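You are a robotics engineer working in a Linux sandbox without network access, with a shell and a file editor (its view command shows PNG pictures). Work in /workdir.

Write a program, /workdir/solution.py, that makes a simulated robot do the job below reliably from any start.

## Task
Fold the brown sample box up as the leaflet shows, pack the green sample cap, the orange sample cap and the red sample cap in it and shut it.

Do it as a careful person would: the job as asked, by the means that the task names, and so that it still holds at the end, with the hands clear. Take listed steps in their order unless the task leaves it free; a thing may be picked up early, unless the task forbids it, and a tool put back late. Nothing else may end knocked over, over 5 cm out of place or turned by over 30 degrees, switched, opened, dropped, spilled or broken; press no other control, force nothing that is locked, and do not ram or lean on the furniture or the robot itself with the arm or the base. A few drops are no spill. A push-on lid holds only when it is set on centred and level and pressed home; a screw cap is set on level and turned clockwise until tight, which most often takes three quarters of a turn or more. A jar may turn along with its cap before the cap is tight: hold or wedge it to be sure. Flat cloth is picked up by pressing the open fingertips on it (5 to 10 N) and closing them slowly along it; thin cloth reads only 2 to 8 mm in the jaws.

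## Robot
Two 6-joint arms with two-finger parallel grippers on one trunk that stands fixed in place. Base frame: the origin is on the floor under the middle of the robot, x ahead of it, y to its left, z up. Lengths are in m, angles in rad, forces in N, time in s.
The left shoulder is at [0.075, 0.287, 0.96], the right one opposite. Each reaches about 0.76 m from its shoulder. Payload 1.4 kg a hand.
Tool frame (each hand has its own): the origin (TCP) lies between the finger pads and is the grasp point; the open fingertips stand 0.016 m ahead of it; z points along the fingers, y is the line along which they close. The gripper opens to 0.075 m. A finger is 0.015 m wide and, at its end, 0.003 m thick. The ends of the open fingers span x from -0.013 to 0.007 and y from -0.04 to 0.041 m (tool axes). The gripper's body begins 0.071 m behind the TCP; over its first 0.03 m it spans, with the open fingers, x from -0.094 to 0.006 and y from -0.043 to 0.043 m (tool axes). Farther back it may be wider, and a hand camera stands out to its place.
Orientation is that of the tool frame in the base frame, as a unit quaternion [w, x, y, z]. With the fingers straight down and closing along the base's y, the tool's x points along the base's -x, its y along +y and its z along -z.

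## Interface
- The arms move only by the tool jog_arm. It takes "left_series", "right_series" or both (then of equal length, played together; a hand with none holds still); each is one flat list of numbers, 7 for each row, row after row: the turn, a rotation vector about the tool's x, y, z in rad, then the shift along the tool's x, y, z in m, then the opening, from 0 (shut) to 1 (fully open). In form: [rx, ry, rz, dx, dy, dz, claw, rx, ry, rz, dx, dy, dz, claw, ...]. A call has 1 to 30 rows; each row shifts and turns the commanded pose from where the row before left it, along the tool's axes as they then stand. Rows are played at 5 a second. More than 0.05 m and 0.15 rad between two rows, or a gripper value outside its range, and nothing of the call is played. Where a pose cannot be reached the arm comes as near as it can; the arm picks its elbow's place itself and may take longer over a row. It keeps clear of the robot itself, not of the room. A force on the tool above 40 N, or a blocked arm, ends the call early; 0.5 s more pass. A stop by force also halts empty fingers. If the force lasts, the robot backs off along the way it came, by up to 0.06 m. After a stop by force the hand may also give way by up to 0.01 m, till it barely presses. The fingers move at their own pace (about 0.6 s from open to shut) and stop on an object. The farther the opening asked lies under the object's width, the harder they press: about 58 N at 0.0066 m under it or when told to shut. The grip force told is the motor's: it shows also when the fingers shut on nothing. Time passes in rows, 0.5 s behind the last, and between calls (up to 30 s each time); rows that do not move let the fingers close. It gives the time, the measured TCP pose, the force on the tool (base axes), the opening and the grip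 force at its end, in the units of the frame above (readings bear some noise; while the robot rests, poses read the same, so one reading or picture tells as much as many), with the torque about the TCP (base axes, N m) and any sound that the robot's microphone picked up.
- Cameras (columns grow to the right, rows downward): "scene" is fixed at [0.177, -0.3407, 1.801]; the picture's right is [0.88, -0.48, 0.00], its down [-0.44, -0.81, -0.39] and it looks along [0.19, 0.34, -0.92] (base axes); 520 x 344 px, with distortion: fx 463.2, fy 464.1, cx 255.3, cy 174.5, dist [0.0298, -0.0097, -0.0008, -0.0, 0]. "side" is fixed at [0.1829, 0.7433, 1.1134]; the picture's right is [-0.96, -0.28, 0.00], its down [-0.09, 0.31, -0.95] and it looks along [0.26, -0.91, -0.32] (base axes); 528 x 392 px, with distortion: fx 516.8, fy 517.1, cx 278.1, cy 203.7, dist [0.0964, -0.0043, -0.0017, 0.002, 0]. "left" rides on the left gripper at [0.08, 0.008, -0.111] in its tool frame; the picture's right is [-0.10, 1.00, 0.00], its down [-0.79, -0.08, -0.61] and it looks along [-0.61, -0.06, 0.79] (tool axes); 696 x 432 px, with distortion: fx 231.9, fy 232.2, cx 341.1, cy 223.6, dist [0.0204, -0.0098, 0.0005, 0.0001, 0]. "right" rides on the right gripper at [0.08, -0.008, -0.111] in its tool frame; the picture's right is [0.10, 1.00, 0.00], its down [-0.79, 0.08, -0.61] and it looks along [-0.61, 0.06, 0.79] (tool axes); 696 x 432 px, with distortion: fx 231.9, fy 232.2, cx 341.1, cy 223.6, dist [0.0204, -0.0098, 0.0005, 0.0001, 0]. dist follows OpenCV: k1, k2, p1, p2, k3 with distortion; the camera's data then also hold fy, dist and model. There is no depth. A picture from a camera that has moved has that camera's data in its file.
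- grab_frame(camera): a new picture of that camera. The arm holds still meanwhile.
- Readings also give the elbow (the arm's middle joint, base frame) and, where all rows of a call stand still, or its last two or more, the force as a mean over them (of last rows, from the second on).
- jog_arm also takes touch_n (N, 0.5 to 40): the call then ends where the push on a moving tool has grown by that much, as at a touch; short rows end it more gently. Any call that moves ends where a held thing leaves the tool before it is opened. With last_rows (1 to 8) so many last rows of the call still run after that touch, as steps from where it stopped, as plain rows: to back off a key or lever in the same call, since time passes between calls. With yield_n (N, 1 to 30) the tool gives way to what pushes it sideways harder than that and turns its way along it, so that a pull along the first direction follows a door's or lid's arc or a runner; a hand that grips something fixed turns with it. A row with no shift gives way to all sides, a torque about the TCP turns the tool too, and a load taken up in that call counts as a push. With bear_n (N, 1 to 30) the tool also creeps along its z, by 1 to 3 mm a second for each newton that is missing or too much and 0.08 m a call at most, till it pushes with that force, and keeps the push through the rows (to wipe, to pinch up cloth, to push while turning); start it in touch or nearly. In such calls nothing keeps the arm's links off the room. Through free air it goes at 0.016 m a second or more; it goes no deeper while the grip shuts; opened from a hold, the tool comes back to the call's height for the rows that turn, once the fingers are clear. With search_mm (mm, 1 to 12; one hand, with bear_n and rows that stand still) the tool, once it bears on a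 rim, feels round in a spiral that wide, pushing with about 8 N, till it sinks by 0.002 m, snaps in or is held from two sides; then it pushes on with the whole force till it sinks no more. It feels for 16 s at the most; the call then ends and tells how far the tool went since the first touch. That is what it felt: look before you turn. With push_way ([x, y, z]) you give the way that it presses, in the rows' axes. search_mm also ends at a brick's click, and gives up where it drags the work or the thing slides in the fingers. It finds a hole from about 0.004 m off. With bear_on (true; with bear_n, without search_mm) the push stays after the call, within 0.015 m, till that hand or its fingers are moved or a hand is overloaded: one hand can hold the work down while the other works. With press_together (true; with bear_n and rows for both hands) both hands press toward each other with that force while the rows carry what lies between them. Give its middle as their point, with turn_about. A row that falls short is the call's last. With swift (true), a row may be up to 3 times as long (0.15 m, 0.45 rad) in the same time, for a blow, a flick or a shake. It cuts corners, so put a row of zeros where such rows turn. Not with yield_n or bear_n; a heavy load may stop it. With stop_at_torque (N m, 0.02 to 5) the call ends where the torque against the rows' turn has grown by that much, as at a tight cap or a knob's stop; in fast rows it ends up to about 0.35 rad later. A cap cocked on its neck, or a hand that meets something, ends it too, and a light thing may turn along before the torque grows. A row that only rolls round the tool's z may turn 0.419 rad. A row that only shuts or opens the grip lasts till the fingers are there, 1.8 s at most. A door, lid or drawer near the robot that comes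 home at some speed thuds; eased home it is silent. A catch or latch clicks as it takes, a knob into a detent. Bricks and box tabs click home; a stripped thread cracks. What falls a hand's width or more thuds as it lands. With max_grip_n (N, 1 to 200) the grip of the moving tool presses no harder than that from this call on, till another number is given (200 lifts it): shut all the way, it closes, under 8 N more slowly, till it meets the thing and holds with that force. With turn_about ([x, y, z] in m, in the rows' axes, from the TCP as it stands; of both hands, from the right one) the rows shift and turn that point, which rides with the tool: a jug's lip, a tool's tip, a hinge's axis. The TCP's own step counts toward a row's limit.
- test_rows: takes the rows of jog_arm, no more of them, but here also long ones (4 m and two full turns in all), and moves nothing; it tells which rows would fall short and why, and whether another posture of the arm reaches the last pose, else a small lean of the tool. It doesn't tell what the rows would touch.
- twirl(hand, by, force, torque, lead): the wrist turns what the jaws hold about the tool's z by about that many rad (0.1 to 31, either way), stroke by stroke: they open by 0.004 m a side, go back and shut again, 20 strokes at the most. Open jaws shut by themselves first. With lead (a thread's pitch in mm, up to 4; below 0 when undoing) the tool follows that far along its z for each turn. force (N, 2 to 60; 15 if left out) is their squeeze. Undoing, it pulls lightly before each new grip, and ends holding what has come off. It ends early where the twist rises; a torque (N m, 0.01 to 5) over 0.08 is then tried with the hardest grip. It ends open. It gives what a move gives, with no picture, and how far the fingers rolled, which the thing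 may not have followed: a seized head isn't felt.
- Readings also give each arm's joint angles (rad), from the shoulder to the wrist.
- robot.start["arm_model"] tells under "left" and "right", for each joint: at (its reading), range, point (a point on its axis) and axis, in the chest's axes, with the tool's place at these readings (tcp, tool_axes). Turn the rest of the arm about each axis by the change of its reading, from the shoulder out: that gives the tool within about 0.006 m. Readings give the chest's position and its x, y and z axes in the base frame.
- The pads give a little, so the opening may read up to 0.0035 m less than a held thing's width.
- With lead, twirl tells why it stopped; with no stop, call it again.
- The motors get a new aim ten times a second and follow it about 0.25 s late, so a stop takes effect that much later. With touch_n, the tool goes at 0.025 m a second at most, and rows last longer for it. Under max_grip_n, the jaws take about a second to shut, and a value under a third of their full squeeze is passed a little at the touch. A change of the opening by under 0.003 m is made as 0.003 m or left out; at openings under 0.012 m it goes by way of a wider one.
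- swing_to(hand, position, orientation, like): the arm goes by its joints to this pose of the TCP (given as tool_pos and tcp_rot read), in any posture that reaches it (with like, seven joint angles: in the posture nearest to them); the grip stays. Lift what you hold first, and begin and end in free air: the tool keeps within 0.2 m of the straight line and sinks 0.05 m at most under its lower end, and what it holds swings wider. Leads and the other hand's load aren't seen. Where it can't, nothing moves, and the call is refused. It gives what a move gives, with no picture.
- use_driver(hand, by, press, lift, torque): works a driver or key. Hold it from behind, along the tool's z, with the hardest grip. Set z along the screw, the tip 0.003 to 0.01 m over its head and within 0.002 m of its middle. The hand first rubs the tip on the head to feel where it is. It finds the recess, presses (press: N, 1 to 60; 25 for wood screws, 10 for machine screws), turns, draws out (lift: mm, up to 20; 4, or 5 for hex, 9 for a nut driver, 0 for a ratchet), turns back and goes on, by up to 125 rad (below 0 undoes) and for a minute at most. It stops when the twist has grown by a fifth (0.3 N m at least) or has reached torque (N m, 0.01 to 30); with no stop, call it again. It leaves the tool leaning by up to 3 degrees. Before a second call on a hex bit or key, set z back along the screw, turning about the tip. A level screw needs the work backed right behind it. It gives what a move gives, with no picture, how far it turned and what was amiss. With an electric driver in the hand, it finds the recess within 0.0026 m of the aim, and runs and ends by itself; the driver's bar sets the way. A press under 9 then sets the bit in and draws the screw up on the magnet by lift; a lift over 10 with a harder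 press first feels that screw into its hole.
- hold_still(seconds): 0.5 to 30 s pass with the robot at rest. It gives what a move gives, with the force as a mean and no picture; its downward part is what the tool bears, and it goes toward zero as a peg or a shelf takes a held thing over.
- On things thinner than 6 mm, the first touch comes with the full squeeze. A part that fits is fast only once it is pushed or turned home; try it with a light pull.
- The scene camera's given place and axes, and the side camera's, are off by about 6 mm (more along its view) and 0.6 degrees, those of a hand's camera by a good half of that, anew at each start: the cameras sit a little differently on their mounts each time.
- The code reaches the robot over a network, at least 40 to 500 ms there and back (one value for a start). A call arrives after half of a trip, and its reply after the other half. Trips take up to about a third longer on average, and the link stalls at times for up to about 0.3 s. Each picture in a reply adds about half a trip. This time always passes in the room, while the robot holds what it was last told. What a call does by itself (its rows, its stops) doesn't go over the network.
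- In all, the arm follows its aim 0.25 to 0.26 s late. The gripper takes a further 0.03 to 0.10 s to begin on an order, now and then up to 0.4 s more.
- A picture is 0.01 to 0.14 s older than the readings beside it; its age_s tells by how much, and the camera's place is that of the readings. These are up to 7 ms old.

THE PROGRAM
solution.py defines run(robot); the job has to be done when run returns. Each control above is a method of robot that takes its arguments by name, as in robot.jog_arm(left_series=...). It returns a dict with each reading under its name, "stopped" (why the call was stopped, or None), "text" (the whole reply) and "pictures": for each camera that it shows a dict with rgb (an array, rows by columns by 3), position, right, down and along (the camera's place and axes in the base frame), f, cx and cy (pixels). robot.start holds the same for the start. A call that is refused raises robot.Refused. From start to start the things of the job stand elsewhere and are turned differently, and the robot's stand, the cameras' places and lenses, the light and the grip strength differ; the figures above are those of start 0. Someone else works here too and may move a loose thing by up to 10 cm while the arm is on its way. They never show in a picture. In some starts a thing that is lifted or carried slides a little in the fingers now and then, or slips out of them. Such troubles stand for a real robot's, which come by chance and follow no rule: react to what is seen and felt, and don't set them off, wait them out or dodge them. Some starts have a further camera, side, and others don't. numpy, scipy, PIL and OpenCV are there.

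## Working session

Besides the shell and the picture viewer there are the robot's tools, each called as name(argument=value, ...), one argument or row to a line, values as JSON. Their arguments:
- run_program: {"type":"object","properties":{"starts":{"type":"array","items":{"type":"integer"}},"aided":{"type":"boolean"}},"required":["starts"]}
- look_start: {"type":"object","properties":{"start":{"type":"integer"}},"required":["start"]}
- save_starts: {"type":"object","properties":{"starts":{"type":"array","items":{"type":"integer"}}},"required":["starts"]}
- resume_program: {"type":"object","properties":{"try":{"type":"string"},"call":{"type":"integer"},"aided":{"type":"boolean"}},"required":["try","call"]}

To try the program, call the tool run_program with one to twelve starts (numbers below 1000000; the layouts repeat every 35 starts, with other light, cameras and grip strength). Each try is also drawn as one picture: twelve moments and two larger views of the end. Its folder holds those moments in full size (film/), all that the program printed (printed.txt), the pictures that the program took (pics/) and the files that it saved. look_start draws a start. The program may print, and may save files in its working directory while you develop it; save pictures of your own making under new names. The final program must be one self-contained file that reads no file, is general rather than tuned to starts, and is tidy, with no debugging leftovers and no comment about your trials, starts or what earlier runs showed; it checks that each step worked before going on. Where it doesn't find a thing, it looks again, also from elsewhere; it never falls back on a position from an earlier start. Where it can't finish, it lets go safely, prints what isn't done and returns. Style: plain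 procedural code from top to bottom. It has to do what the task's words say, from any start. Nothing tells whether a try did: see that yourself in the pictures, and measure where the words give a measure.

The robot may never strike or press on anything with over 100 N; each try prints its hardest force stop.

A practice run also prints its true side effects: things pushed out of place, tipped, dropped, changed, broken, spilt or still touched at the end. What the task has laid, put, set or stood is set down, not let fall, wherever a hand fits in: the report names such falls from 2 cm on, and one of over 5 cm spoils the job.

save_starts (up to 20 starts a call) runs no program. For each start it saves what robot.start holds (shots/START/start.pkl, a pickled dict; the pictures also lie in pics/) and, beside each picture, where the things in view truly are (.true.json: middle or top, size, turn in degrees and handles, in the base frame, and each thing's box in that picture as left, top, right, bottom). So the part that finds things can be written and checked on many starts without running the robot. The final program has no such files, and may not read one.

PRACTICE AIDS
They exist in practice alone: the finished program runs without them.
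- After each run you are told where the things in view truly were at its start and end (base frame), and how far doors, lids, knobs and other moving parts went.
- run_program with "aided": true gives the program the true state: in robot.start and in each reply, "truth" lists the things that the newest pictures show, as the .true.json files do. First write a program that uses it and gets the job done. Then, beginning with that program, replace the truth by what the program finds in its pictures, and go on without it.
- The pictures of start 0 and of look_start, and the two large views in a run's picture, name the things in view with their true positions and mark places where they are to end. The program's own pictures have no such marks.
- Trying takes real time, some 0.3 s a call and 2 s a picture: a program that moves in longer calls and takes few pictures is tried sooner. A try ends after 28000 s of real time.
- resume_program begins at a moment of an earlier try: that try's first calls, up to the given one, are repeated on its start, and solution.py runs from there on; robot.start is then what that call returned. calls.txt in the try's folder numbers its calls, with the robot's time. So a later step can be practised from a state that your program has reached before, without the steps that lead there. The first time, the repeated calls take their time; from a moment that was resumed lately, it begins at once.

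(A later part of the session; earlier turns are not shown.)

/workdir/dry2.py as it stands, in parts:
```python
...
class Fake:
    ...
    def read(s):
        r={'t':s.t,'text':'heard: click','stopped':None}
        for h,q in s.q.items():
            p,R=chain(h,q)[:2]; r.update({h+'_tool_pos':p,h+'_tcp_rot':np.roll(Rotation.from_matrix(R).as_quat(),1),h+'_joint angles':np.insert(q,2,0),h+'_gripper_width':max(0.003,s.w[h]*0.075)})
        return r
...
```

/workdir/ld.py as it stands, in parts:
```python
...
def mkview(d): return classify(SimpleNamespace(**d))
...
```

```bash
cd /workdir; sed -n 445,520p runs/067_start67/out.txt | cut -c1-230; echo; sed -n 320,350p runs/067_start77/out.txt | cut -c1-230;  sed -n 700,745p runs/067_start77/out.txt | cut -c1-230
```

```text
SURVEY 0.427 -0.048 98.4 LS88 RS90 LFE87 RFE87(90) LBE87 RBE88 FW88 WT89 IW91 box[-1 0 -0.6]
## state 410 t908 real1677 survey
## state 410 t908 real1677 step the back wall
MOVE CAP green [0.3563 0.409 ] -> [ 0.34  -0.184]
come:3           t914 l[466 7 91] e[3 4 2] w75 F[2 -4 -2] r[-267 200 174] e[-2 3 4] w0 F[1 -4 1] LFE90 RFE90 RBE86 IW89 box[-1 0 -0.7]
carry_cap:3      t916 l[466 6 79] e[3 3 0] w75 F[-0 -0 2] LFE90 RFE90 RBE86 IW89 box[-1 0 -0.7]
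  cap green 1 [0.3561 0.4079] [-3.2  0.5]
carry_cap:8      t918 l[463 8 35] e[1 4 -0] w75 F[0 -0 2] LFE90 RFE90 RBE86 IW89 box[-1 0 -0.7]
carry_cap:9      t920 l[465 0 36] e[3 -3 1] w75 F[-1 3 1] LFE90 RFE90 RBE86 IW89 box[-1 0 -0.7]
carry_cap:10     t922 l[463 4 9] e[2 1 0] w75 F[-0 -0 2] LFE90 RFE90 RBE86 IW89 box[-1 0 -0.7]
carry_cap:13     t925 l[462 4 10] e[1 0 1] w57 F[0 -0 2] LFE90 RFE90 RBE86 IW89 box[-1 0 -0.6]
carry_cap:15     t934 l[-120 110 55] e[1 4 -8] w57 F[8 2 0] LFE90 RFE90 RBE86 IW89 box[-53 3 15.0]
carry_cap:17     t935 l[-125 109 56] e[-4 4 -7] w57 F[-6 -1 -0] LFE90 RFE90 RBE86 IW89 box[-53 3 15.0]
carry_cap:18     t938 l[-143 97 52] e[-21 -9 41] w57 F[2 2 11] LFE90 RFE90 RBE86 IW89 box[-66 -7 16.8]
PRINT green cap: it doesn't get down to its place
back_off:9       t940 l[-163 86 52] e[-20 -11 41] w57 F[1 1 9] LFE90 RFE90 RBE86 IW89 box[-81 -15 18.7]
back_off:11      t942 l[-144 95 9] e[-1 -2 -2] w75 F[0 -0 4] LFE90 RFE90 RBE86 IW89 box[-81 -15 18.7]
leave:2          t944 l[-126 105 48] e[-3 -6 5] w75 F[-5 -3 -1] LFE90 RFE90 RBE86 IW89 box[-81 -15 18.5]
rise:5           t945 l[-126 105 133] e[-2 -5 3] w75 F[1 -0 -2] LFE90 RFE90 RBE86 IW89 box[-81 -15 18.5]
locate:6         t950 l[355 88 173] e[0 2 3] w75 F[-2 -3 0] r[-218 173 168] e[1 3 -2] w75 F[-1 4 -1] LFE90 RFE90 RBE86 IW89 box[-81 -15 18.5]
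  cap green 3 [ 0.3682 -0.2192] [6.8 4.3]
come:3           t955 r[-161 89 89] e[-0 6 0] w75 F[-1 4 -1] l[369 108 173] e[1 3 3] w75 F[-2 -3 1] LFE90 RFE90 RBE86 IW89 box[-81 -15 18.5]
carry_cap:3      t957 r[-160 83 81] e[1 0 2] w75 F[-0 -0 2] LFE90 RFE90 RBE86 IW89 box[-81 -15 18.5]
  cap green 1 [ 0.3661 -0.2182] [4.8 5.3]
carry_cap:8      t959 r[-158 84 35] e[1 -1 0] w75 F[-1 -1 2] LFE90 RFE90 RBE86 IW89 box[-81 -15 18.5]
carry_cap:9      t961 r[-160 85 34] e[-0 0 -1] w75 F[-1 -1 1] LFE90 RFE90 RBE86 IW89 box[-81 -15 18.5]
carry_cap:10     t963 r[-159 85 15] e[0 0 6] w75 F[-0 -0 4] LFE90 RFE90 RBE86 IW89 box[-81 -15 18.5]
carry_cap:13     t966 r[-162 83 12] e[-3 -2 3] w41 F[-1 -0 3] LS92 LFE90 RFE90 RBE86 box[-70 -20 15.5]
PRINT green cap: the right hand isn't holding the cap, or holds card with it
back_off:11      t967 l[369 112 173] e[-0 3 -0] w75 F[1 1 -1] LS92 LFE90 RFE90 RBE86 box[-62 -24 12.9]
leave:2          t969 l[366 105 217] e[-3 -4 4] w75 F[1 0 -2] LS92 LFE90 RFE90 RBE86 box[-55 -25 13.0]
back_off:11      t970 r[-164 85 11] e[0 -1 -1] w20 F[0 -0 -1] LS92 LFE90 RFE90 RBE86 box[-55 -25 13.0]
leave:2          t972 r[-162 82 55] e[1 -4 3] w20 F[-1 1 -1] LS92 LFE90 RFE90 RBE86 box[-55 -25 13.0]
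rise:5           t974 r[-163 84 132] e[-0 -1 2] w20 F[-0 1 -1] LS92 LFE90 RFE90 RBE86 box[-55 -25 13.0]
locate:6         t977 l[355 87 169] e[0 1 -1] w75 F[1 -0 2] r[-220 172 176] e[-1 1 6] w75 F[0 -3 1] LS92 LFE90 RFE90 RBE86 box[-55 -25 12.8]
  cap green 3 [ 0.3406 -0.2529] [-0.7 -0.3]
come:3           t980 r[-190 123 91] e[-0 8 2] w75 F[-0 3 -1] l[368 105 172] e[0 0 2] w75 F[-2 -4 1] LS92 LFE90 RFE90 RBE86 box[-55 -25 13.0]
carry_cap:3      t982 r[-188 115 82] e[1 -0 3] w75 F[-1 0 2] LS92 LFE90 RFE90 RBE86 box[-55 -25 13.0]
  cap green 1 [ 0.3416 -0.2523] [0.2 0.3]
carry_cap:8      t985 r[-189 113 36] e[1 -1 1] w75 F[-1 -0 2] LS92 LFE90 RFE90 RBE86 box[-55 -25 13.0]
carry_cap:9      t986 r[-190 113 35] e[-1 -1 0] w75 F[0 -0 2] LS92 LFE90 RFE90 RBE86 box[-55 -25 13.0]
carry_cap:10     t989 r[-189 115 10] e[-0 1 1] w75 F[1 -1 2] LS92 LFE90 RFE90 RBE86 box[-55 -25 13.0]
carry_cap:13     t992 r[-189 115 8] e[0 1 -1] w57 F[1 0 2] LS92 LFE90 RFE90 RBE86 box[-55 -25 13.0]
carry_cap:15     t996 r[-121 110 65] e[0 4 2] w57 F[-1 2 -2] LS92 LFE90 RFE90 RBE86 box[-55 -25 13.0]
carry_cap:17     t998 r[-121 104 64] e[1 -1 1] w57 F[-2 4 1] LS92 LFE90 RFE90 RBE86 box[-55 -25 13.0]
carry_cap:18     t1001 r[-122 113 10] e[-1 7 -1] w57 F[-0 -0 4] LS92 LFE90 RFE90 RBE86 box[-55 -25 13.0]
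carry_cap:23     t1004 r[-120 97 96] e[2 -9 5] w66 F[-1 0 -2] LS92 LFE90 RFE90 RBE86 box[-54 -30 14.0]
## state 456 t1004 real1834 cap
MOVE CAP green [ 0.3333 -0.186 ] -> [ 0.336 -0.22 ]
come:3           t1006 r[-122 111 89] e[0 -2 0] w74 F[-0 5 -0] l[369 106 172] e[1 2 2] w75 F[-1 -2 1] LS92 LFE90 RFE90 RBE86 box[-54 -30 14.1]
carry_cap:3      t1008 r[-124 116 76] e[-2 3 -3] w74 F[-1 -0 2] LS92 LFE90 RFE90 RBE86 box[-54 -30 14.1]
  cap green 1 [ 0.3363 -0.1856] [1. 1.]
carry_cap:8      t1011 r[-124 114 33] e[-1 4 -2] w74 F[-0 -0 2] LS92 LFE90 RFE90 RBE86 box[-54 -30 14.1]
carry_cap:9      t1012 r[-122 105 36] e[0 -4 1] w74 F[-1 2 -0] LS92 LFE90 RFE90 RBE86 box[-54 -30 14.0]
carry_cap:10     t1014 r[-123 113 16] e[-1 3 7] w74 F[-1 2 8] LS92 LFE90 RFE90 RBE86 box[-54 -30 14.1]
PRINT green cap: the fingers don't get down beside it
back_off:11      t1016 l[368 107 172] e[-1 1 0] w75 F[2 -0 -1] LS92 LFE90 RFE90 RBE86 box[-54 -30 14.1]
leave:2          t1017 l[367 104 214] e[-2 -3 3] w75 F[1 -0 -1] LS92 LFE90 RFE90 RBE86 box[-54 -30 13.8]
back_off:11      t1019 r[-124 113 16] e[-1 -1 1] w74 F[0 -1 2] LS92 LFE90 RFE90 RBE86 box[-54 -30 13.8]
leave:2          t1020 r[-121 104 59] e[2 -9 3] w74 F[0 0 -0] LS92 LFE90 RFE90 RBE86 box[-54 -30 13.8]
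rise:5           t1022 r[-122 106 132] e[1 -8 2] w74 F[0 0 -2] LS92 LFE90 RFE90 RBE86 box[-54 -30 13.8]
locate:6         t1024 l[356 88 170] e[1 2 -0] w75 F[1 -0 2] r[-218 171 173] e[1 0 3] w74 F[1 -4 1] LS92 LFE90 RFE90 RBE86 box[-54 -30 13.8]
  cap green 3 [ 0.3354 -0.1861] [0.  0.4]
come:3           t1029 r[-123 117 88] e[-0 7 -1] w74 F[-0 4 -0] l[367 105 173] e[-0 0 3] w75 F[-1 -3 0] LS92 LFE90 RFE90 RBE86 box[-54 -30 13.8]
carry_cap:3      t1031 r[-121 111 79] e[2 1 0] w74 F[-1 0 2] LS92 LFE90 RFE90 RBE86 box[-54 -30 13.8]
  cap green 1 [ 0.3365 -0.1867] [ 1.1 -0.1]
carry_cap:8      t1034 r[-121 109 34] e[3 -1 -1] w74 F[1 -0 2] LS92 LFE90 RFE90 RBE86 box[-54 -30 13.8]
carry_cap:9      t1035 r[-123 110 35] e[1 0 -0] w74 F[2 -3 -1] LS92 LFE90 RFE90 RBE86 box[-54 -30 13.8]
carry_cap:10     t1037 r[-124 108 11] e[-0 -1 2] w74 F[0 0 2] LS92 LFE90 RFE90 RBE86 box[-54 -30 13.8]
carry_cap:13     t1040 r[-124 109 10] e[-1 -1 1] w57 F[0 1 3] LS92 LFE90 RFE90 RBE86 box[-54 -30 13.8]
carry_cap:15     t1045 r[-156 113 44] e[0 -2 1] w57 F[1 -1 1] LS92 LFE90 RFE90 RBE86 box[-54 -30 13.8]
carry_cap:17     t1047 r[-155 113 44] e[1 -2 1] w57 F[-0 -0 2] LS92 LFE90 RFE90 RBE86 box[-54 -30 13.8]
carry_cap:18     t1049 r[-158 114 12] e[-1 -1 1] w57 F[0 -1 1] LS92 LFE90 RFE90 RBE86 box[-54 -30 13.8]
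carry_cap:23     t1051 r[-157 108 91] e[-0 -6 -0] w66 F[0 0 -1] LS92 LFE90 RFE90 RBE86 box[-54 -30 13.8]
## state 482 t1051 real1891 cap
survey:12        t1054 l[186 29 129] e[1 1 -1] w0 F[3 4 -1] r[-112 73 130] e[-1 1 0] w0 F[0 0 -2] LS92 LFE90 RFE90 RBE86 box[-54 -30 13.8]

SURVEY 0.410 0.044 194.6 LS90 RS89 LFE87 RFE87 LBE87 RBE60(86) box[1 -1 0.0]
## state 296 t690 real1235 survey
## state 296 t690 real1235 step the front wall
MOVE CAP red [ 0.4929 -0.2883] -> [ 0.604 -0.196]
come:3           t695 r[13 337 86] e[10 -6 -3] w74 F[5 -0 -0] l[70 -280 170] e[-1 3 0] w0 F[-3 2 1] LS88 box[1 -1 0.0]
carry_cap:3      t697 r[7 343 77] e[4 0 -2] w74 F[-0 -0 2] LS88 box[1 -1 0.0]
  cap red 1 [ 0.4929 -0.2897] [ 6.7 -0.4]
carry_cap:8      t700 r[5 343 35] e[1 -1 0] w74 F[-1 -0 2] LS88 box[1 -1 0.0]
carry_cap:9      t701 r[3 343 33] e[-0 -1 -2] w74 F[-2 -0 1] LS88 box[1 -1 0.0]
carry_cap:10     t704 r[4 343 9] e[1 -0 -0] w74 F[-0 -1 2] LS88 box[1 -1 0.0]
carry_cap:13     t706 r[5 343 8] e[1 -0 -1] w56 F[-0 -0 2] LS88 box[1 -1 0.0]
carry_cap:15     t712 r[-128 280 45] e[-0 -0 2] w56 F[8 1 0] LS88 box[1 -1 0.0]
carry_cap:17     t713 r[-127 281 38] e[0 -0 -5] w56 F[8 1 1] LS88 box[1 -1 0.0]
carry_cap:18     t715 r[-131 280 18] e[-4 -1 7] w56 F[-1 0 2] LS88 box[1 -1 0.0]
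PRINT red cap: it doesn't get down to its place
back_off:9       t717 r[-134 280 18] e[-3 -0 7] w56 F[0 0 1] LS88 box[1 -1 0.0]
back_off:11      t718 r[-135 281 18] e[-4 0 7] w74 F[-1 0 2] LS88 box[1 -1 0.0]
leave:2          t720 r[-120 264 45] e[-4 -2 -0] w74 F[-6 0 -0] LS88 box[1 -1 0.0]
rise:5           t722 r[-121 265 127] e[-5 -2 -3] w74 F[-0 0 -3] LS88 box[1 -1 0.0]
locate:6         t725 l[55 -266 167] e[1 2 -3] w75 F[3 -2 -1] r[199 288 169] e[-1 -5 -1] w74 F[-4 -0 1] LS88 box[1 -1 0.0]
  cap red 3 [ 0.6127 -0.1955] [7.5 0.8]
come:3           t731 r[-137 280 93] e[-1 -3 4] w74 F[8 -1 -0] l[72 -283 171] e[0 0 1] w75 F[-3 1 2] LS88 box[1 -1 0.0]
carry_cap:3      t733 r[-141 280 85] e[-5 -2 6] w74 F[-1 0 2] LS88 box[1 -1 0.0]
  cap red 1 [ 0.6104 -0.1915] [5.2 4.8]
carry_cap:8      t736 r[-139 279 40] e[-4 1 5] w74 F[-0 1 2] LS88 box[1 -1 0.0]
carry_cap:9      t738 r[-135 277 36] e[-0 -2 1] w74 F[-1 1 2] LS88 box[1 -1 0.0]
carry_cap:10     t740 r[-134 278 11] e[1 0 2] w74 F[-0 -0 2] LS88 box[1 -1 0.0]
carry_cap:13     t743 r[-134 278 10] e[1 0 1] w56 F[2 -1 2] LS88 box[1 -1 0.0]
carry_cap:15     t748 r[-126 281 38] e[1 0 -5] w56 F[-7 1 -2] LS88 box[1 -1 0.0]
carry_cap:17     t749 r[-127 283 42] e[0 2 -1] w56 F[-7 1 -2] LS88 box[1 -1 0.0]
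carry_cap:18     t752 r[-126 281 13] e[2 -0 2] w56 F[-1 0 2] LS88 box[1 -1 0.0]
carry_cap:18     t1512 r[26 1 12] e[2 1 1] w56 F[0 -0 3] RS90 LFE90 RFE90 RBE86 WT85 IW94 RW90 box[0 1 0.1]
carry_cap:23     t1514 r[27 -4 90] e[3 -4 -1] w66 F[1 0 -3] RS90 LFE90 RFE90 RBE86 WT85 IW94 RW90 box[0 1 0.1]
## state 648 t1514 real2573 cap
rise:5           t1516 r[28 -6 166] e[4 -6 4] w66 F[1 1 -1] RS90 LFE90 RFE90 RBE86 WT85 IW94 RW90 box[1 1 0.2]
survey:12        t1519 l[180 31 192] e[-5 2 1] w0 F[2 4 -1] r[-113 71 194] e[-1 1 2] w0 F[1 -4 1] RS90 LFE90 RFE90 RBE86 WT85 IW94 RW90 box[1 1 0.2]
  measure v108 hits517 share0.96 0.4s LS90 RS92 LFE87(90) RFE86(90) LBE87 RBE88 FW90 WT89(85) IW91(94) BW41 LF57 LW90 RW92
SURVEY 0.419 -0.002 98.0 LS90 RS92 LFE87(90) RFE86(90) LBE87 RBE88 FW90 WT89(85) IW91(94) BW41 LF57 LW90 RW92 box[0 2 0.1]
## state 652 t1519 real2582 survey
MOVE CAP red [ 0.6024 -0.1963] -> [ 0.4787 -0.0048]
come:3           t1524 r[-222 -155 85] e[-4 0 -4] w75 F[-1 10 -1] l[317 105 177] e[-2 -0 7] w0 F[-1 -2 1] RS90 LFE90 RFE90 RBE86 WT85 IW94 RW90 box[0 2 -0.0]
carry_cap:3      t1526 r[-226 -157 77] e[-8 -2 -2] w75 F[0 -1 2] RS90 LFE90 RFE90 RBE86 WT85 IW94 RW90 box[0 2 -0.0]
  cap red 1 [ 0.6041 -0.2002] [5.9 0.1]
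carry_cap:8      t1528 r[-228 -158 33] e[-6 -2 -2] w75 F[0 -0 1] RS90 LFE90 RFE90 RBE86 WT85 IW94 RW90 box[0 2 -0.0]
carry_cap:9      t1530 r[-223 -152 24] e[-2 5 -11] w75 F[0 -7 -0] RS90 LFE90 RFE90 RBE86 WT85 IW94 RW90 box[0 2 -0.0]
carry_cap:10     t1532 r[-221 -158 15] e[1 -2 6] w75 F[-0 -1 2] RS90 LFE90 RFE90 RBE86 WT85 IW94 RW90 box[0 2 -0.0]
PRINT red cap: the fingers don't get down beside it
back_off:11      t1534 r[-221 -161 19] e[-0 -3 4] w75 F[-1 8 -0] RS90 LFE90 RFE90 RBE86 WT85 IW94 RW90 box[0 2 -0.0]
leave:2          t1536 r[-216 -148 59] e[3 -4 6] w75 F[0 -8 -0] RS90 LFE90 RFE90 RBE86 WT85 IW94 RW90 box[0 2 -0.0]
rise:5           t1537 r[-216 -154 137] e[3 -10 7] w75 F[-1 7 -1] RS90 LFE90 RFE90 RBE86 WT85 IW94 RW90 box[0 2 -0.0]
locate:6         t1541 l[306 89 192] e[-1 2 0] w75 F[2 3 -2] r[-263 174 198] e[4 6 6] w75 F[1 -3 1] RS90 LFE90 RFE90 RBE86 WT85 IW94 RW90 box[0 2 0.1]
  cap red 3 [ 0.6026 -0.1995] [4.4 0.8]
come:3           t1546 r[-217 -158 100] e[4 -3 11] w75 F[-0 8 -2] l[318 101 175] e[-2 -4 5] w75 F[-2 -3 1] RS90 LFE90 RFE90 RBE86 WT85 IW94 RW90 box[0 2 -0.0]
carry_cap:3      t1548 r[-217 -156 87] e[4 -1 8] w75 F[-0 -0 2] RS90 LFE90 RFE90 RBE86 WT85 IW94 RW90 box[0 2 -0.0]
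  cap red 1 [ 0.6027 -0.1969] [4.5 3.4]
carry_cap:8      t1551 r[-217 -156 39] e[2 -1 4] w75 F[-0 -1 1] RS90 LFE90 RFE90 RBE86 WT85 IW94 RW90 box[0 2 -0.0]
carry_cap:9      t1552 r[-218 -154 32] e[0 1 -3] w75 F[0 -2 1] RS90 LFE90 RFE90 RBE86 WT85 IW94 RW90 box[0 2 -0.0]
carry_cap:10     t1555 r[-218 -157 17] e[1 -1 8] w75 F[-0 -1 2] RS90 LFE90 RFE90 RBE86 WT85 IW94 RW90 box[0 2 -0.0]
PRINT red cap: the fingers don't get down beside it
back_off:11      t1556 l[318 102 174] e[-1 0 -0] w75 F[1 0 -1] RS90 LFE90 RFE90 RBE86 WT85 IW94 RW90 box[0 2 -0.0]
leave:2          t1558 l[318 96 220] e[-1 -7 6] w75 F[-0 0 -2] RS90 LFE90 RFE90 RBE86 WT85 IW94 RW90 box[0 2 -0.0]
back_off:11      t1559 r[-218 -157 16] e[-1 -0 0] w75 F[0 -5 -0] RS90 LFE90 RFE90 RBE86 WT85 IW94 RW90 box[0 2 -0.0]
leave:2          t1561 r[-219 -147 64] e[5 -4 11] w75 F[1 -7 1] RS90 LFE90 RFE90 RBE86 WT85 IW94 RW90 box[0 2 -0.0]
rise:5           t1563 r[-219 -147 133] e[4 -4 3] w75 F[1 6 -2] RS90 LFE90 RFE90 RBE86 WT85 IW94 RW90 box[0 2 -0.0]
locate:6         t1566 l[300 82 192] e[-7 -6 -0] w75 F[2 3 -1] r[-261 177 196] e[6 9 5] w75 F[1 -3 1] RS90 LFE90 RFE90 RBE86 WT85 IW94 RW90 box[0 2 0.1]
  cap red 3 [ 0.6026 -0.1985] [4.4 1.8]
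come:3           t1572 r[-222 -157 98] e[-2 -2 9] w75 F[0 9 -1] l[316 101 174] e[-4 -4 4] w75 F[-1 -3 1] RS90 LFE90 RFE90 RBE86 WT85 IW94 RW90 box[0 2 -0.0]
carry_cap:3      t1574 r[-222 -156 84] e[-2 -1 5] w75 F[-1 -0 2] RS90 LFE90 RFE90 RBE86 WT85 IW94 RW90 box[0 2 -0.0]
  cap red 1 [ 0.6033 -0.1972] [5.1 3.1]
carry_cap:8      t1577 r[-218 -158 42] e[1 -2 7] w75 F[-1 -1 2] RS90 LFE90 RFE90 RBE86 WT85 IW94 RW90 box[0 2 -0.0]
carry_cap:9      t1578 r[-218 -155 34] e[1 1 -1] w75 F[-0 1 2] RS90 LFE90 RFE90 RBE86 WT85 IW94 RW90 box[0 2 -0.0]
carry_cap:10     t1580 r[-216 -157 12] e[2 -2 3] w75 F[1 0 2] RS90 LFE90 RFE90 RBE86 WT85 IW94 RW90 box[0 2 -0.0]
carry_cap:13     t1583 r[-217 -156 9] e[2 -1 0] w56 F[0 1 2] RS90 LFE90 RFE90 RBE86 WT85 IW94 RW90 box[0 2 -0.0]
carry_cap:15     t1588 r[-10 -60 68] e[1 -1 5] w56 F[-4 7 -0] RS90 LFE90 RFE90 RBE86 WT85 IW94 RW90 box[0 2 0.0]
carry_cap:17     t1590 r[-11 -59 61] e[-0 0 -2] w56 F[-0 -0 2] RS90 LFE90 RFE90 RBE86 WT85 IW94 RW90 box[0 2 -0.1]
carry_cap:18     t1593 r[-13 -57 12] e[-2 2 1] w56 F[0 -1 2] RS90 LFE90 RFE90 RBE86 WT85 IW94 RW90 box[0 2 -0.1]
carry_cap:23     t1595 r[-9 -67 100] e[2 -8 9] w66 F[-1 -1 -3] RS90 LFE90 RFE90 RBE86 WT85 IW94 RW90 box[0 2 0.0]
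```

```bash
cd /workdir; tail -32 runs/067_start72/out.txt | cut -c1-260; echo; tail -40 runs/067_start63/out.txt | cut -c1-300; cat ld.py; grep -l "left the tool" runs/06[5-7]*/out.txt | wc -l; grep -h -A1 "left the tool" runs/06[5-7]*/out.txt | grep -v "!!" | awk '{print $1}' | sort | uniq -c
```

```text
come:3           t1110 l[236 4 140] e[1 4 -6] w0 F[-1 0 2] RS89 LFE90 RFE90 RBE86 WT87 RW90 box[-0 2 0.3]
get_behind:3     t1113 l[181 3 65] e[1 3 -1] w0 F[2 -0 3] RS89 LFE90 RFE90 RBE86 WT87 RW90 box[-0 2 0.4]
push_lid_upright:1 t1116 l[67 1 105] e[2 1 -3] w0 F[3 4 1] RS89 LFE90 RFE90 WT87 BW88 lid5 RW90 box[1 2 0.5]
lower_lid:7      t1117 l[64 3 107] e[-2 3 -1] w72 F[1 -0 2] RS89 LFE90 RFE90 LBE90 WT87 BW89 lid6 RW90 box[1 2 0.5]
lower_lid:8      t1118 l[54 1 103] e[4 1 -4] w72 F[6 4 1] RS89 LFE90 RFE90 LBE90 RBE90 WT87 BW91 lid14 RW90 box[1 2 0.5]
lower_lid:8      t1119 l[37 0 99] e[2 0 -2] w72 F[6 3 3] RS89 LFE90 RFE90 LBE90 RBE90 WT87 BW91 lid29 RW90 box[1 2 0.5]
lower_lid:8      t1120 l[24 1 89] e[1 1 -2] w72 F[6 3 2] RS89 LFE90 RFE90 LBE90 RBE90 WT87 BW91 lid44 RW90 box[1 2 0.5]
lower_lid:8      t1122 l[12 -0 83] e[0 -0 3] w72 F[8 3 4] RS89 LFE90 RFE90 LBE90 RBE90 WT87 BW91 lid54 RW90 box[1 2 0.5]
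lower_lid:13     t1124 l[69 -1 29] e[-0 -1 -3] w72 F[4 3 5] RS89 LFE90 RFE90 LBE90 RBE90 WT87 BW91 lid64 RW90 box[1 1 0.1]
tuck_flap:2      t1127 r[-112 -7 124] e[-2 -7 -1] w0 F[-0 1 -2] RS89 LFE90 RFE90 LBE90 RBE90 WT87 BW91 lid65 RW90 box[0 1 -0.1]
tuck_flap:3      t1129 r[-64 -2 104] e[-1 -2 3] w38 F[1 -2 1] RS89 LFE90 RFE90 LBE90 WT87 BW91 lid65 RW90 box[0 1 -0.1]
tuck_flap:4      t1130 r[-64 -1 99] e[-1 -1 -2] w38 F[0 0 2] RS89 LFE90 RFE90 LBE90 WT87 BW91 lid66 RW90 box[0 1 -0.1]
tuck_flap:6      t1133 l[63 -4 31] e[-3 -4 -0] w73 F[8 3 3] r[-55 3 68] e[-2 3 -0] w38 F[-4 1 4] RS89 LFE90 RFE90 LBE90 WT87 BW90 lid71 LF106 RW90 box[-6 0 0.1]
tuck_flap:10     t1134 l[63 -4 31] e[-3 -4 -0] w73 F[8 2 3] r[-54 3 62] e[-3 3 -1] w38 F[-5 -0 4] RS89 LFE90 RFE90 LBE90 WT87 BW90 lid73 LF111 RW90 box[-6 0 0.1]
tuck_flap:10     t1136 l[64 -3 31] e[-3 -3 -0] w73 F[8 2 3] r[-53 3 62] e[-2 3 -1] w38 F[-5 -0 4] RS89 LFE90 RFE90 LBE90 WT87 BW89 lid74 LF113 RW90 box[-6 0 0.1]
tuck_flap:11     t1138 r[-54 3 44] e[-1 3 -3] w38 F[-4 -0 3] RS89 LFE90 RFE90 LBE90 WT87 BW89 lid83 LF115 RW90 box[-6 0 0.1]
close_lid:6      t1140 l[65 -4 30] e[-4 -4 -2] w72 F[-1 -3 0] r[-61 3 43] e[2 3 -2] w38 F[-1 -0 9] RS89 LFE90 RFE90 LBE89 RBE90 WT87 BW88 lid95 LF84 RW89 box[-7 0 0.1]
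draw_back:2      t1150 l[122 -2 56] e[-6 -2 5] w72 F[-2 -3 -2] RS89 LFE90 RFE90 LBE89 WT87 BW88 lid96 LF84 RW89 box[-7 0 0.1]
lift_off:1       t1152 r[-64 -5 117] e[-1 -5 -3] w38 F[-0 1 -1] RS89 LFE90 RFE90 LBE89 WT87 BW87 lid96 LF84 RW89 box[-9 1 -0.4]
rise:5           t1153 l[120 -5 175] e[-8 -5 8] w72 F[1 -1 -2] RS90 LFE90 RFE90 LBE89 WT87 BW87 lid96 LF84 RW89 box[-9 1 -0.4]
rise:5           t1154 r[-62 -8 165] e[1 -8 -2] w38 F[-0 -1 -1] RS90 LFE90 RFE90 LBE89 WT87 BW87 lid96 LF84 RW89 box[-9 1 -0.4]
survey:12        t1156 l[183 28 203] e[-2 0 6] w0 F[1 -0 -3] r[-111 73 195] e[0 2 -2] w0 F[1 -3 1] RS90 LFE90 RFE90 LBE89 WT87 BW87 lid96 LF84 RW89 box[-9 1 -0.3]
  measure v99 hits5 share0.01 1.2s LS89 RS92 LFE85(90) RFE86(90) LBE87 RBE89 FW90 WT89 IW91 BW25(87) lid-3(96) LF84 LW90 RW92
  measure v99 hits0 share0.00 2.5s LS89 RS92 LFE85(90) RFE86(90) LBE87 RBE89 FW90 WT89 IW91 BW22(87) lid-10(96) LF57(84) LW90 RW92(89)
survey:12        t1162 l[183 29 242] e[-2 1 5] w0 F[1 -0 -2] r[-112 71 236] e[-1 -0 -1] w0 F[1 0 -2] RS90 LFE90 RFE90 LBE89 WT87 BW87 lid96 LF84 RW89 box[-9 1 -0.3]
  measure v101 hits8 share0.03 1.2s LS89 RS92 LFE85(90) RFE86(90) LBE87 RBE89 FW90 WT89 IW91 BW26(87) lid-2(96) LF56(84) LW90 RW92(89)
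  measure v101 hits44 share0.09 2.5s LS89 RS92 LFE85(90) RFE86(90) LBE87 RBE89 FW90 WT89 IW91 BW21(87) lid53(96) LF57(84) LW90 RW92(89)
survey:12        t1168 l[182 26 272] e[-3 -2 -6] w0 F[3 3 -3] r[-113 71 276] e[-1 -0 -1] w0 F[0 4 -3] RS90 LFE90 RFE90 LBE89 WT87 BW87 lid96 LF84 RW89 box[-9 1 -0.3]
  measure v103 hits0 share0.00 1.2s LS89 RS92 LFE85(90) RFE86(90) LBE87 RBE89 FW90 WT89 IW91 BW30(87) lid-6(96) LF56(84) LW90 RW92(89)
  measure v103 hits7 share0.02 2.6s LS89 RS92 LFE85(90) RFE86(90) LBE87 RBE89 FW90 WT89 IW91 BW50(87) lid-10(96) LF56(84) LW90 RW92(89)
PRINT Stopped: the box can't be made out in the pictures. Not done: shutting the lid.
## state 628 t1168 real2423 end

press:3          t1249 r[-61 1 46] e[2 1 2] w0 F[-2 -0 18] RS89 LFE90 RFE90 RBE86 WT90 IW88 LF58 box[2 3 0.1]
hold_front_wall:2 t1251 r[-62 1 46] e[1 1 2] w0 F[-3 2 17] RS89 LFE90 RFE90 RBE86 WT90 IW88 LF58 box[2 3 0.1]
come:3           t1253 l[247 0 130] e[5 0 -4] w0 F[0 -1 1] RS89 LFE90 RFE90 RBE86 WT90 IW88 LF58 box[2 3 -0.1]
get_behind:3     t1256 l[189 -1 56] e[3 -1 3] w0 F[2 -1 2] RS89 LFE90 RFE90 RBE86 WT90 IW88 LF58 box[2 3 0.1]
push_lid_upright:1 t1260 l[64 2 110] e[-2 2 1] w0 F[2 4 1] RS89 LFE90 RFE90 WT90 IW88 BW88 lid6 LF58 box[2 3 -0.1]
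lower_lid:7      t1262 l[64 -2 111] e[-1 -2 3] w72 F[1 -0 3] RS89 LFE90 RFE90 LBE89 WT90 IW88 BW88 lid7 LF58 box[2 3 -0.1]
lower_lid:8      t1263 l[50 -0 109] e[0 -0 2] w72 F[4 3 2] RS89 LFE90 RFE90 LBE90 RBE90 WT90 IW88 BW91 lid14 LF58 box[2 3 -0.1]
lower_lid:8      t1265 l[34 0 101] e[-1 0 1] w72 F[5 4 2] RS89 LFE90 RFE90 LBE90 RBE90 WT90 IW88 BW91 lid29 LF58 box[2 3 -0.1]
lower_lid:8      t1266 l[23 -0 95] e[1 -0 3] w72 F[5 3 3] RS89 LFE90 RFE90 LBE90 RBE90 WT90 IW88 BW91 lid40 LF58 box[2 3 -0.1]
lower_lid:8      t1268 l[11 -1 82] e[-1 -1 2] w72 F[5 4 3] RS89 LFE90 RFE90 LBE90 RBE90 WT90 IW88 BW91 lid55 LF58 box[2 3 -0.1]
lower_lid:13     t1270 l[68 -0 33] e[-2 -0 1] w72 F[4 3 4] RS89 LFE90 RFE90 LBE90 RBE90 WT90 IW88 BW91 lid61 LF58 box[2 3 -0.1]
tuck_flap:2      t1273 r[-111 -5 130] e[-1 -5 5] w0 F[0 0 -2] RS89 LFE90 RFE90 LBE90 RBE90 WT90 IW89 BW91 lid61 LF58 box[2 3 0.1]
tuck_flap:3      t1276 r[-65 -1 105] e[-2 -1 3] w38 F[2 -4 -0] RS89 LFE90 RFE90 LBE90 RBE90 WT90 IW89 BW91 lid61 LF58 box[2 3 0.2]
tuck_flap:4      t1277 r[-62 1 102] e[1 1 0] w38 F[0 -1 2] RS89 LFE90 RFE90 LBE90 RBE90 WT90 IW89 BW91 lid62 LF58 box[2 3 -0.1]
tuck_flap:6      t1280 l[65 1 32] e[-1 1 1] w72 F[8 3 2] r[-54 2 64] e[-1 2 -4] w38 F[-4 -1 4] RS89 LFE90 RFE90 LBE90 WT90 IW89 BW90 lid71 LF108 box[-1 4 0.4]
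tuck_flap:10     t1282 l[65 1 33] e[-1 1 1] w72 F[9 3 2] r[-52 3 58] e[-1 3 -5] w38 F[-5 -0 4] RS89 LFE90 RFE90 LBE90 WT90 IW89 BW90 lid74 LF112 box[-1 4 0.4]
tuck_flap:10     t1283 l[66 0 32] e[-1 0 1] w72 F[8 4 2] r[-52 3 57] e[-1 3 -6] w38 F[-4 -1 3] RS89 LFE90 RFE90 LBE90 WT90 IW89 BW90 lid74 LF114 box[-1 4 0.4]
tuck_flap:11     t1285 r[-52 3 47] e[0 3 1] w38 F[-4 0 3] RS89 LFE90 RFE90 LBE90 WT90 IW89 BW90 lid80 LF116 box[-1 4 -0.1]
  !! 1288.5 ['right hand out of reach, approached as far as the arm can: row 9 (row 9: the arm would meet the other arm; short by 0.008 m and 0.017 rad)']
close_lid:6      t1288 l[64 -1 33] e[0 0 0] w72 F[0 -1 1] r[-60 3 42] e[0 0 0] w38 F[-1 -0 9] RS89 LFE90 RFE90 LBE89 IW89 BW88 lid95 LF85 box[-3 4 -0.5]
PRINT shut the lid: a move was cut short (None)
back_off:11      t1290 l[62 -2 33] e[-1 -2 0] w75 F[1 -2 1] RS89 LFE90 RFE90 LBE89 IW89 BW88 lid95 LF85 box[-3 4 -0.5]
  !! 1291.0 ['left hand out of reach, approached as far as the arm can: row 3 (row 3: the arm would meet the other arm; short by 0.028 m and 0.035 rad)']
leave:2          t1291 l[63 -2 33] e[0 0 0] w75 F[-0 -2 1] RS89 LFE90 RFE90 LBE89 IW89 BW88 lid95 LF85 box[-3 4 -0.5]
  !! 1292.1 ['left hand out of reach, approached as far as the arm can: row 1 (row 1: the arm would meet the other arm; short by 0.04 m and 0.035 rad)']
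rise:5           t1292 l[63 -2 33] e[0 0 0] w75 F[-0 -1 1] RS89 LFE90 RFE90 LBE89 IW89 BW88 lid95 LF85 box[-3 4 -0.5]
back_off:11      t1293 r[-58 2 43] e[2 -1 1] w57 F[-2 0 7] RS89 LFE90 RFE90 LBE89 WT90 IW89 BW87 lid96 LF83 box[-9 5 0.8]
leave:2          t1295 r[-60 19 64] e[-1 8 -18] w58 F[-1 1 -2] RS89 LFE90 RFE90 LBE89 WT90 IW89 BW87 lid96 LF84 box[-11 6 0.7]
rise:5           t1296 r[-57 13 115] e[2 3 -15] w58 F[0 -0 -1] RS90 LFE90 RFE90 LBE89 WT90 IW89 BW87 lid96 LF84 box[-11 6 0.6]
  !! 1297.7 ['left hand out of reach, approached as far as the arm can: row 4 (row 4: the arm would meet the other arm; short by 0.009 m and 0.0 rad)']
rise:5           t1298 l[64 -3 116] e[0 0 0] w75 F[1 -0 -3] RS90 LFE90 RFE90 LBE89 WT90 IW89 BW87 lid96 LF84 box[-11 6 0.7]
PRINT Stopped: a move was cut short (None). Not done: shutting the lid.
back_off:11      t1299 l[65 -1 117] e[1 1 1] w75 F[1 -0 -3] RS90 LFE90 RFE90 LBE89 WT90 IW89 BW87 lid96 LF84 box[-11 6 0.7]
  !! 1300.2 ['left hand out of reach, approached as far as the arm can: row 3 (row 3: the arm would meet the other arm; short by 0.036 m and 0.052 rad)']
leave:2          t1300 l[65 -2 117] e[0 0 0] w75 F[2 1 -3] RS90 LFE90 RFE90 LBE89 WT90 IW89 BW87 lid96 LF84 box[-11 6 0.7]
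  !! 1301.2 ['left hand out of reach, approached as far as the arm can: row 1 (row 1: the arm would meet the other arm; short by 0.028 m and 0.035 rad)']
rise:5           t1301 l[65 -1 117] e[0 0 0] w75 F[2 0 -3] RS90 LFE90 RFE90 LBE89 WT90 IW89 BW87 lid96 LF84 box[-11 6 0.7]
back_off:11      t1302 r[-70 21 120] e[-7 1 2] w75 F[-1 -1 -1] RS90 LFE90 RFE90 LBE89 WT90 IW89 BW87 lid96 LF84 box[-11 6 0.7]
leave:2          t1304 r[-59 16 171] e[1 -10 14] w75 F[-1 -1 -1] RS90 LFE90 RFE90 LBE89 WT90 IW89 BW87 lid96 LF84 box[-11 6 0.6]
## state 611 t1304 real2546 end
import glob,sys,pickle,os
src=''.join(open(f).read() for f in sorted(glob.glob('/workdir/src/[a-z]_*.py')))
exec(src); np.set_printoptions(precision=4, suppress=True, linewidth=250)
def mkview(d): return classify(SimpleNamespace(**d))
def overlay(v,box,pose=None,k=2):
    im=cv2.resize(v.rgb[:,:,::-1],None,fx=k,fy=k,interpolation=cv2.INTER_CUBIC).copy(); pose=pose or v.pose
    m=match_edges(v,box,pose,3)
    for s in solids(box):
        px=project(v,s,pose); n=len(px)//2
        cv2.polylines(im,[np.int32((px[:n]+.5)*k*8-4)],True,(255,0,0),1,cv2.LINE_AA,shift=3)
    for p in m.pixels: cv2.circle(im,tuple(np.int32((p+.5)*k*8-4)),8,(0,0,255),-1,shift=3)
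    return im
19
     22 --
      1 carry_cap:18
     23 roll_front:22
      8 roll_front:23
```

```bash
cd /workdir; grep -c "meet the other arm" runs/06[0-9]*/out.txt | grep -v ":0"; grep -h "^places" runs/067*/out.txt | sed 's/.*\(.lid.: \[[^]]*\]\).*edges/\1/' | cut -c1-90; ls runs/067_start63/; grep -n "SURVEY" runs/067_start63/out.txt | tail -2
```

```text
runs/063_start12/out.txt:1
runs/067_start63/out.txt:6
'lid': [0.365, -0.072, 98.0] [ 0.14   0.644 -0.356] caps {'green': array([0.262 , 0.2649])
'lid': [0.365, -0.108, 98.0] [ 0.132  0.616 -0.388] caps {'green': array([0.3108, 0.2793])
'lid': [0.365, -0.05, 98.0] [ 0.228  0.74  -0.476] caps {'green': array([0.3763, 0.2169]),
'lid': [0.365, 0.0, 98.0] [ 0.192  0.684 -0.292] caps {'green': array([0.4178, 0.4331]), '
'lid': [0.365, -0.14, 98.0] [ 0.16   0.636 -0.44 ] caps {'green': array([0.4547, 0.1134]),
'lid': [0.365, -0.112, 98.0] [ 0.156  0.636 -0.392] caps {'green': array([0.3299, 0.2519])
'lid': [0.406, -0.05, 98.0] [ 0.276  0.772 -0.484] caps {'green': array([0.4891, 0.2057]),
'lid': [0.365, 0.0, 98.0] [ 0.232  0.712 -0.276] caps {'green': array([0.3957, 0.3778]), '
'lid': [0.414, -0.05, 98.0] [ 0.284  0.772 -0.436] caps {'green': array([0.3926, 0.1787]),
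'lid': [0.365, -0.05, 98.0] [ 0.2    0.596 -0.484] caps {'green': array([0.3684, 0.2343]),
'lid': [0.422, 0.0, 98.0] [ 0.292  0.732 -0.332] caps {'green': array([0.5039, 0.3798]), '
'lid': [0.365, -0.068, 98.0] [ 0.152  0.628 -0.344] caps {'green': array([0.2554, 0.3245])
calls.txt
film
film.png
out.txt
pics
printed.txt
solution.py
states
views
614:SURVEY 0.362 -0.003 97.4 LS90 RS92 LFE86(90) RFE86(90) LBE87 RBE88 FW90 WT89 IW91 BW37 LF60 LW89 RW90 box[2 4 0.2]
631:SURVEY 0.362 -0.004 97.4 LS90 RS92 LFE86(90) RFE86(90) LBE87 RBE88 FW90 WT89 IW91 BW37 LF60 LW89 RW91 box[2 3 0.2]
```

```bash
cd /workdir; cat > t.py <<'E'
exec(open('ld.py').read())
ims=[]
for n in (99,100):
    d=pickle.load(open(f'runs/067_start72/views/{n:03d}.pkl','rb')); v=mkview(d)
    c=np.uint8((v.card+1)*127); ims.append(np.hstack([v.rgb[:,:,::-1],cv2.cvtColor(c,cv2.COLOR_GRAY2BGR)]))
cv2.imwrite('v/a.png',np.vstack(ims))
E
python3 t.py
```

```text
(no output)
```

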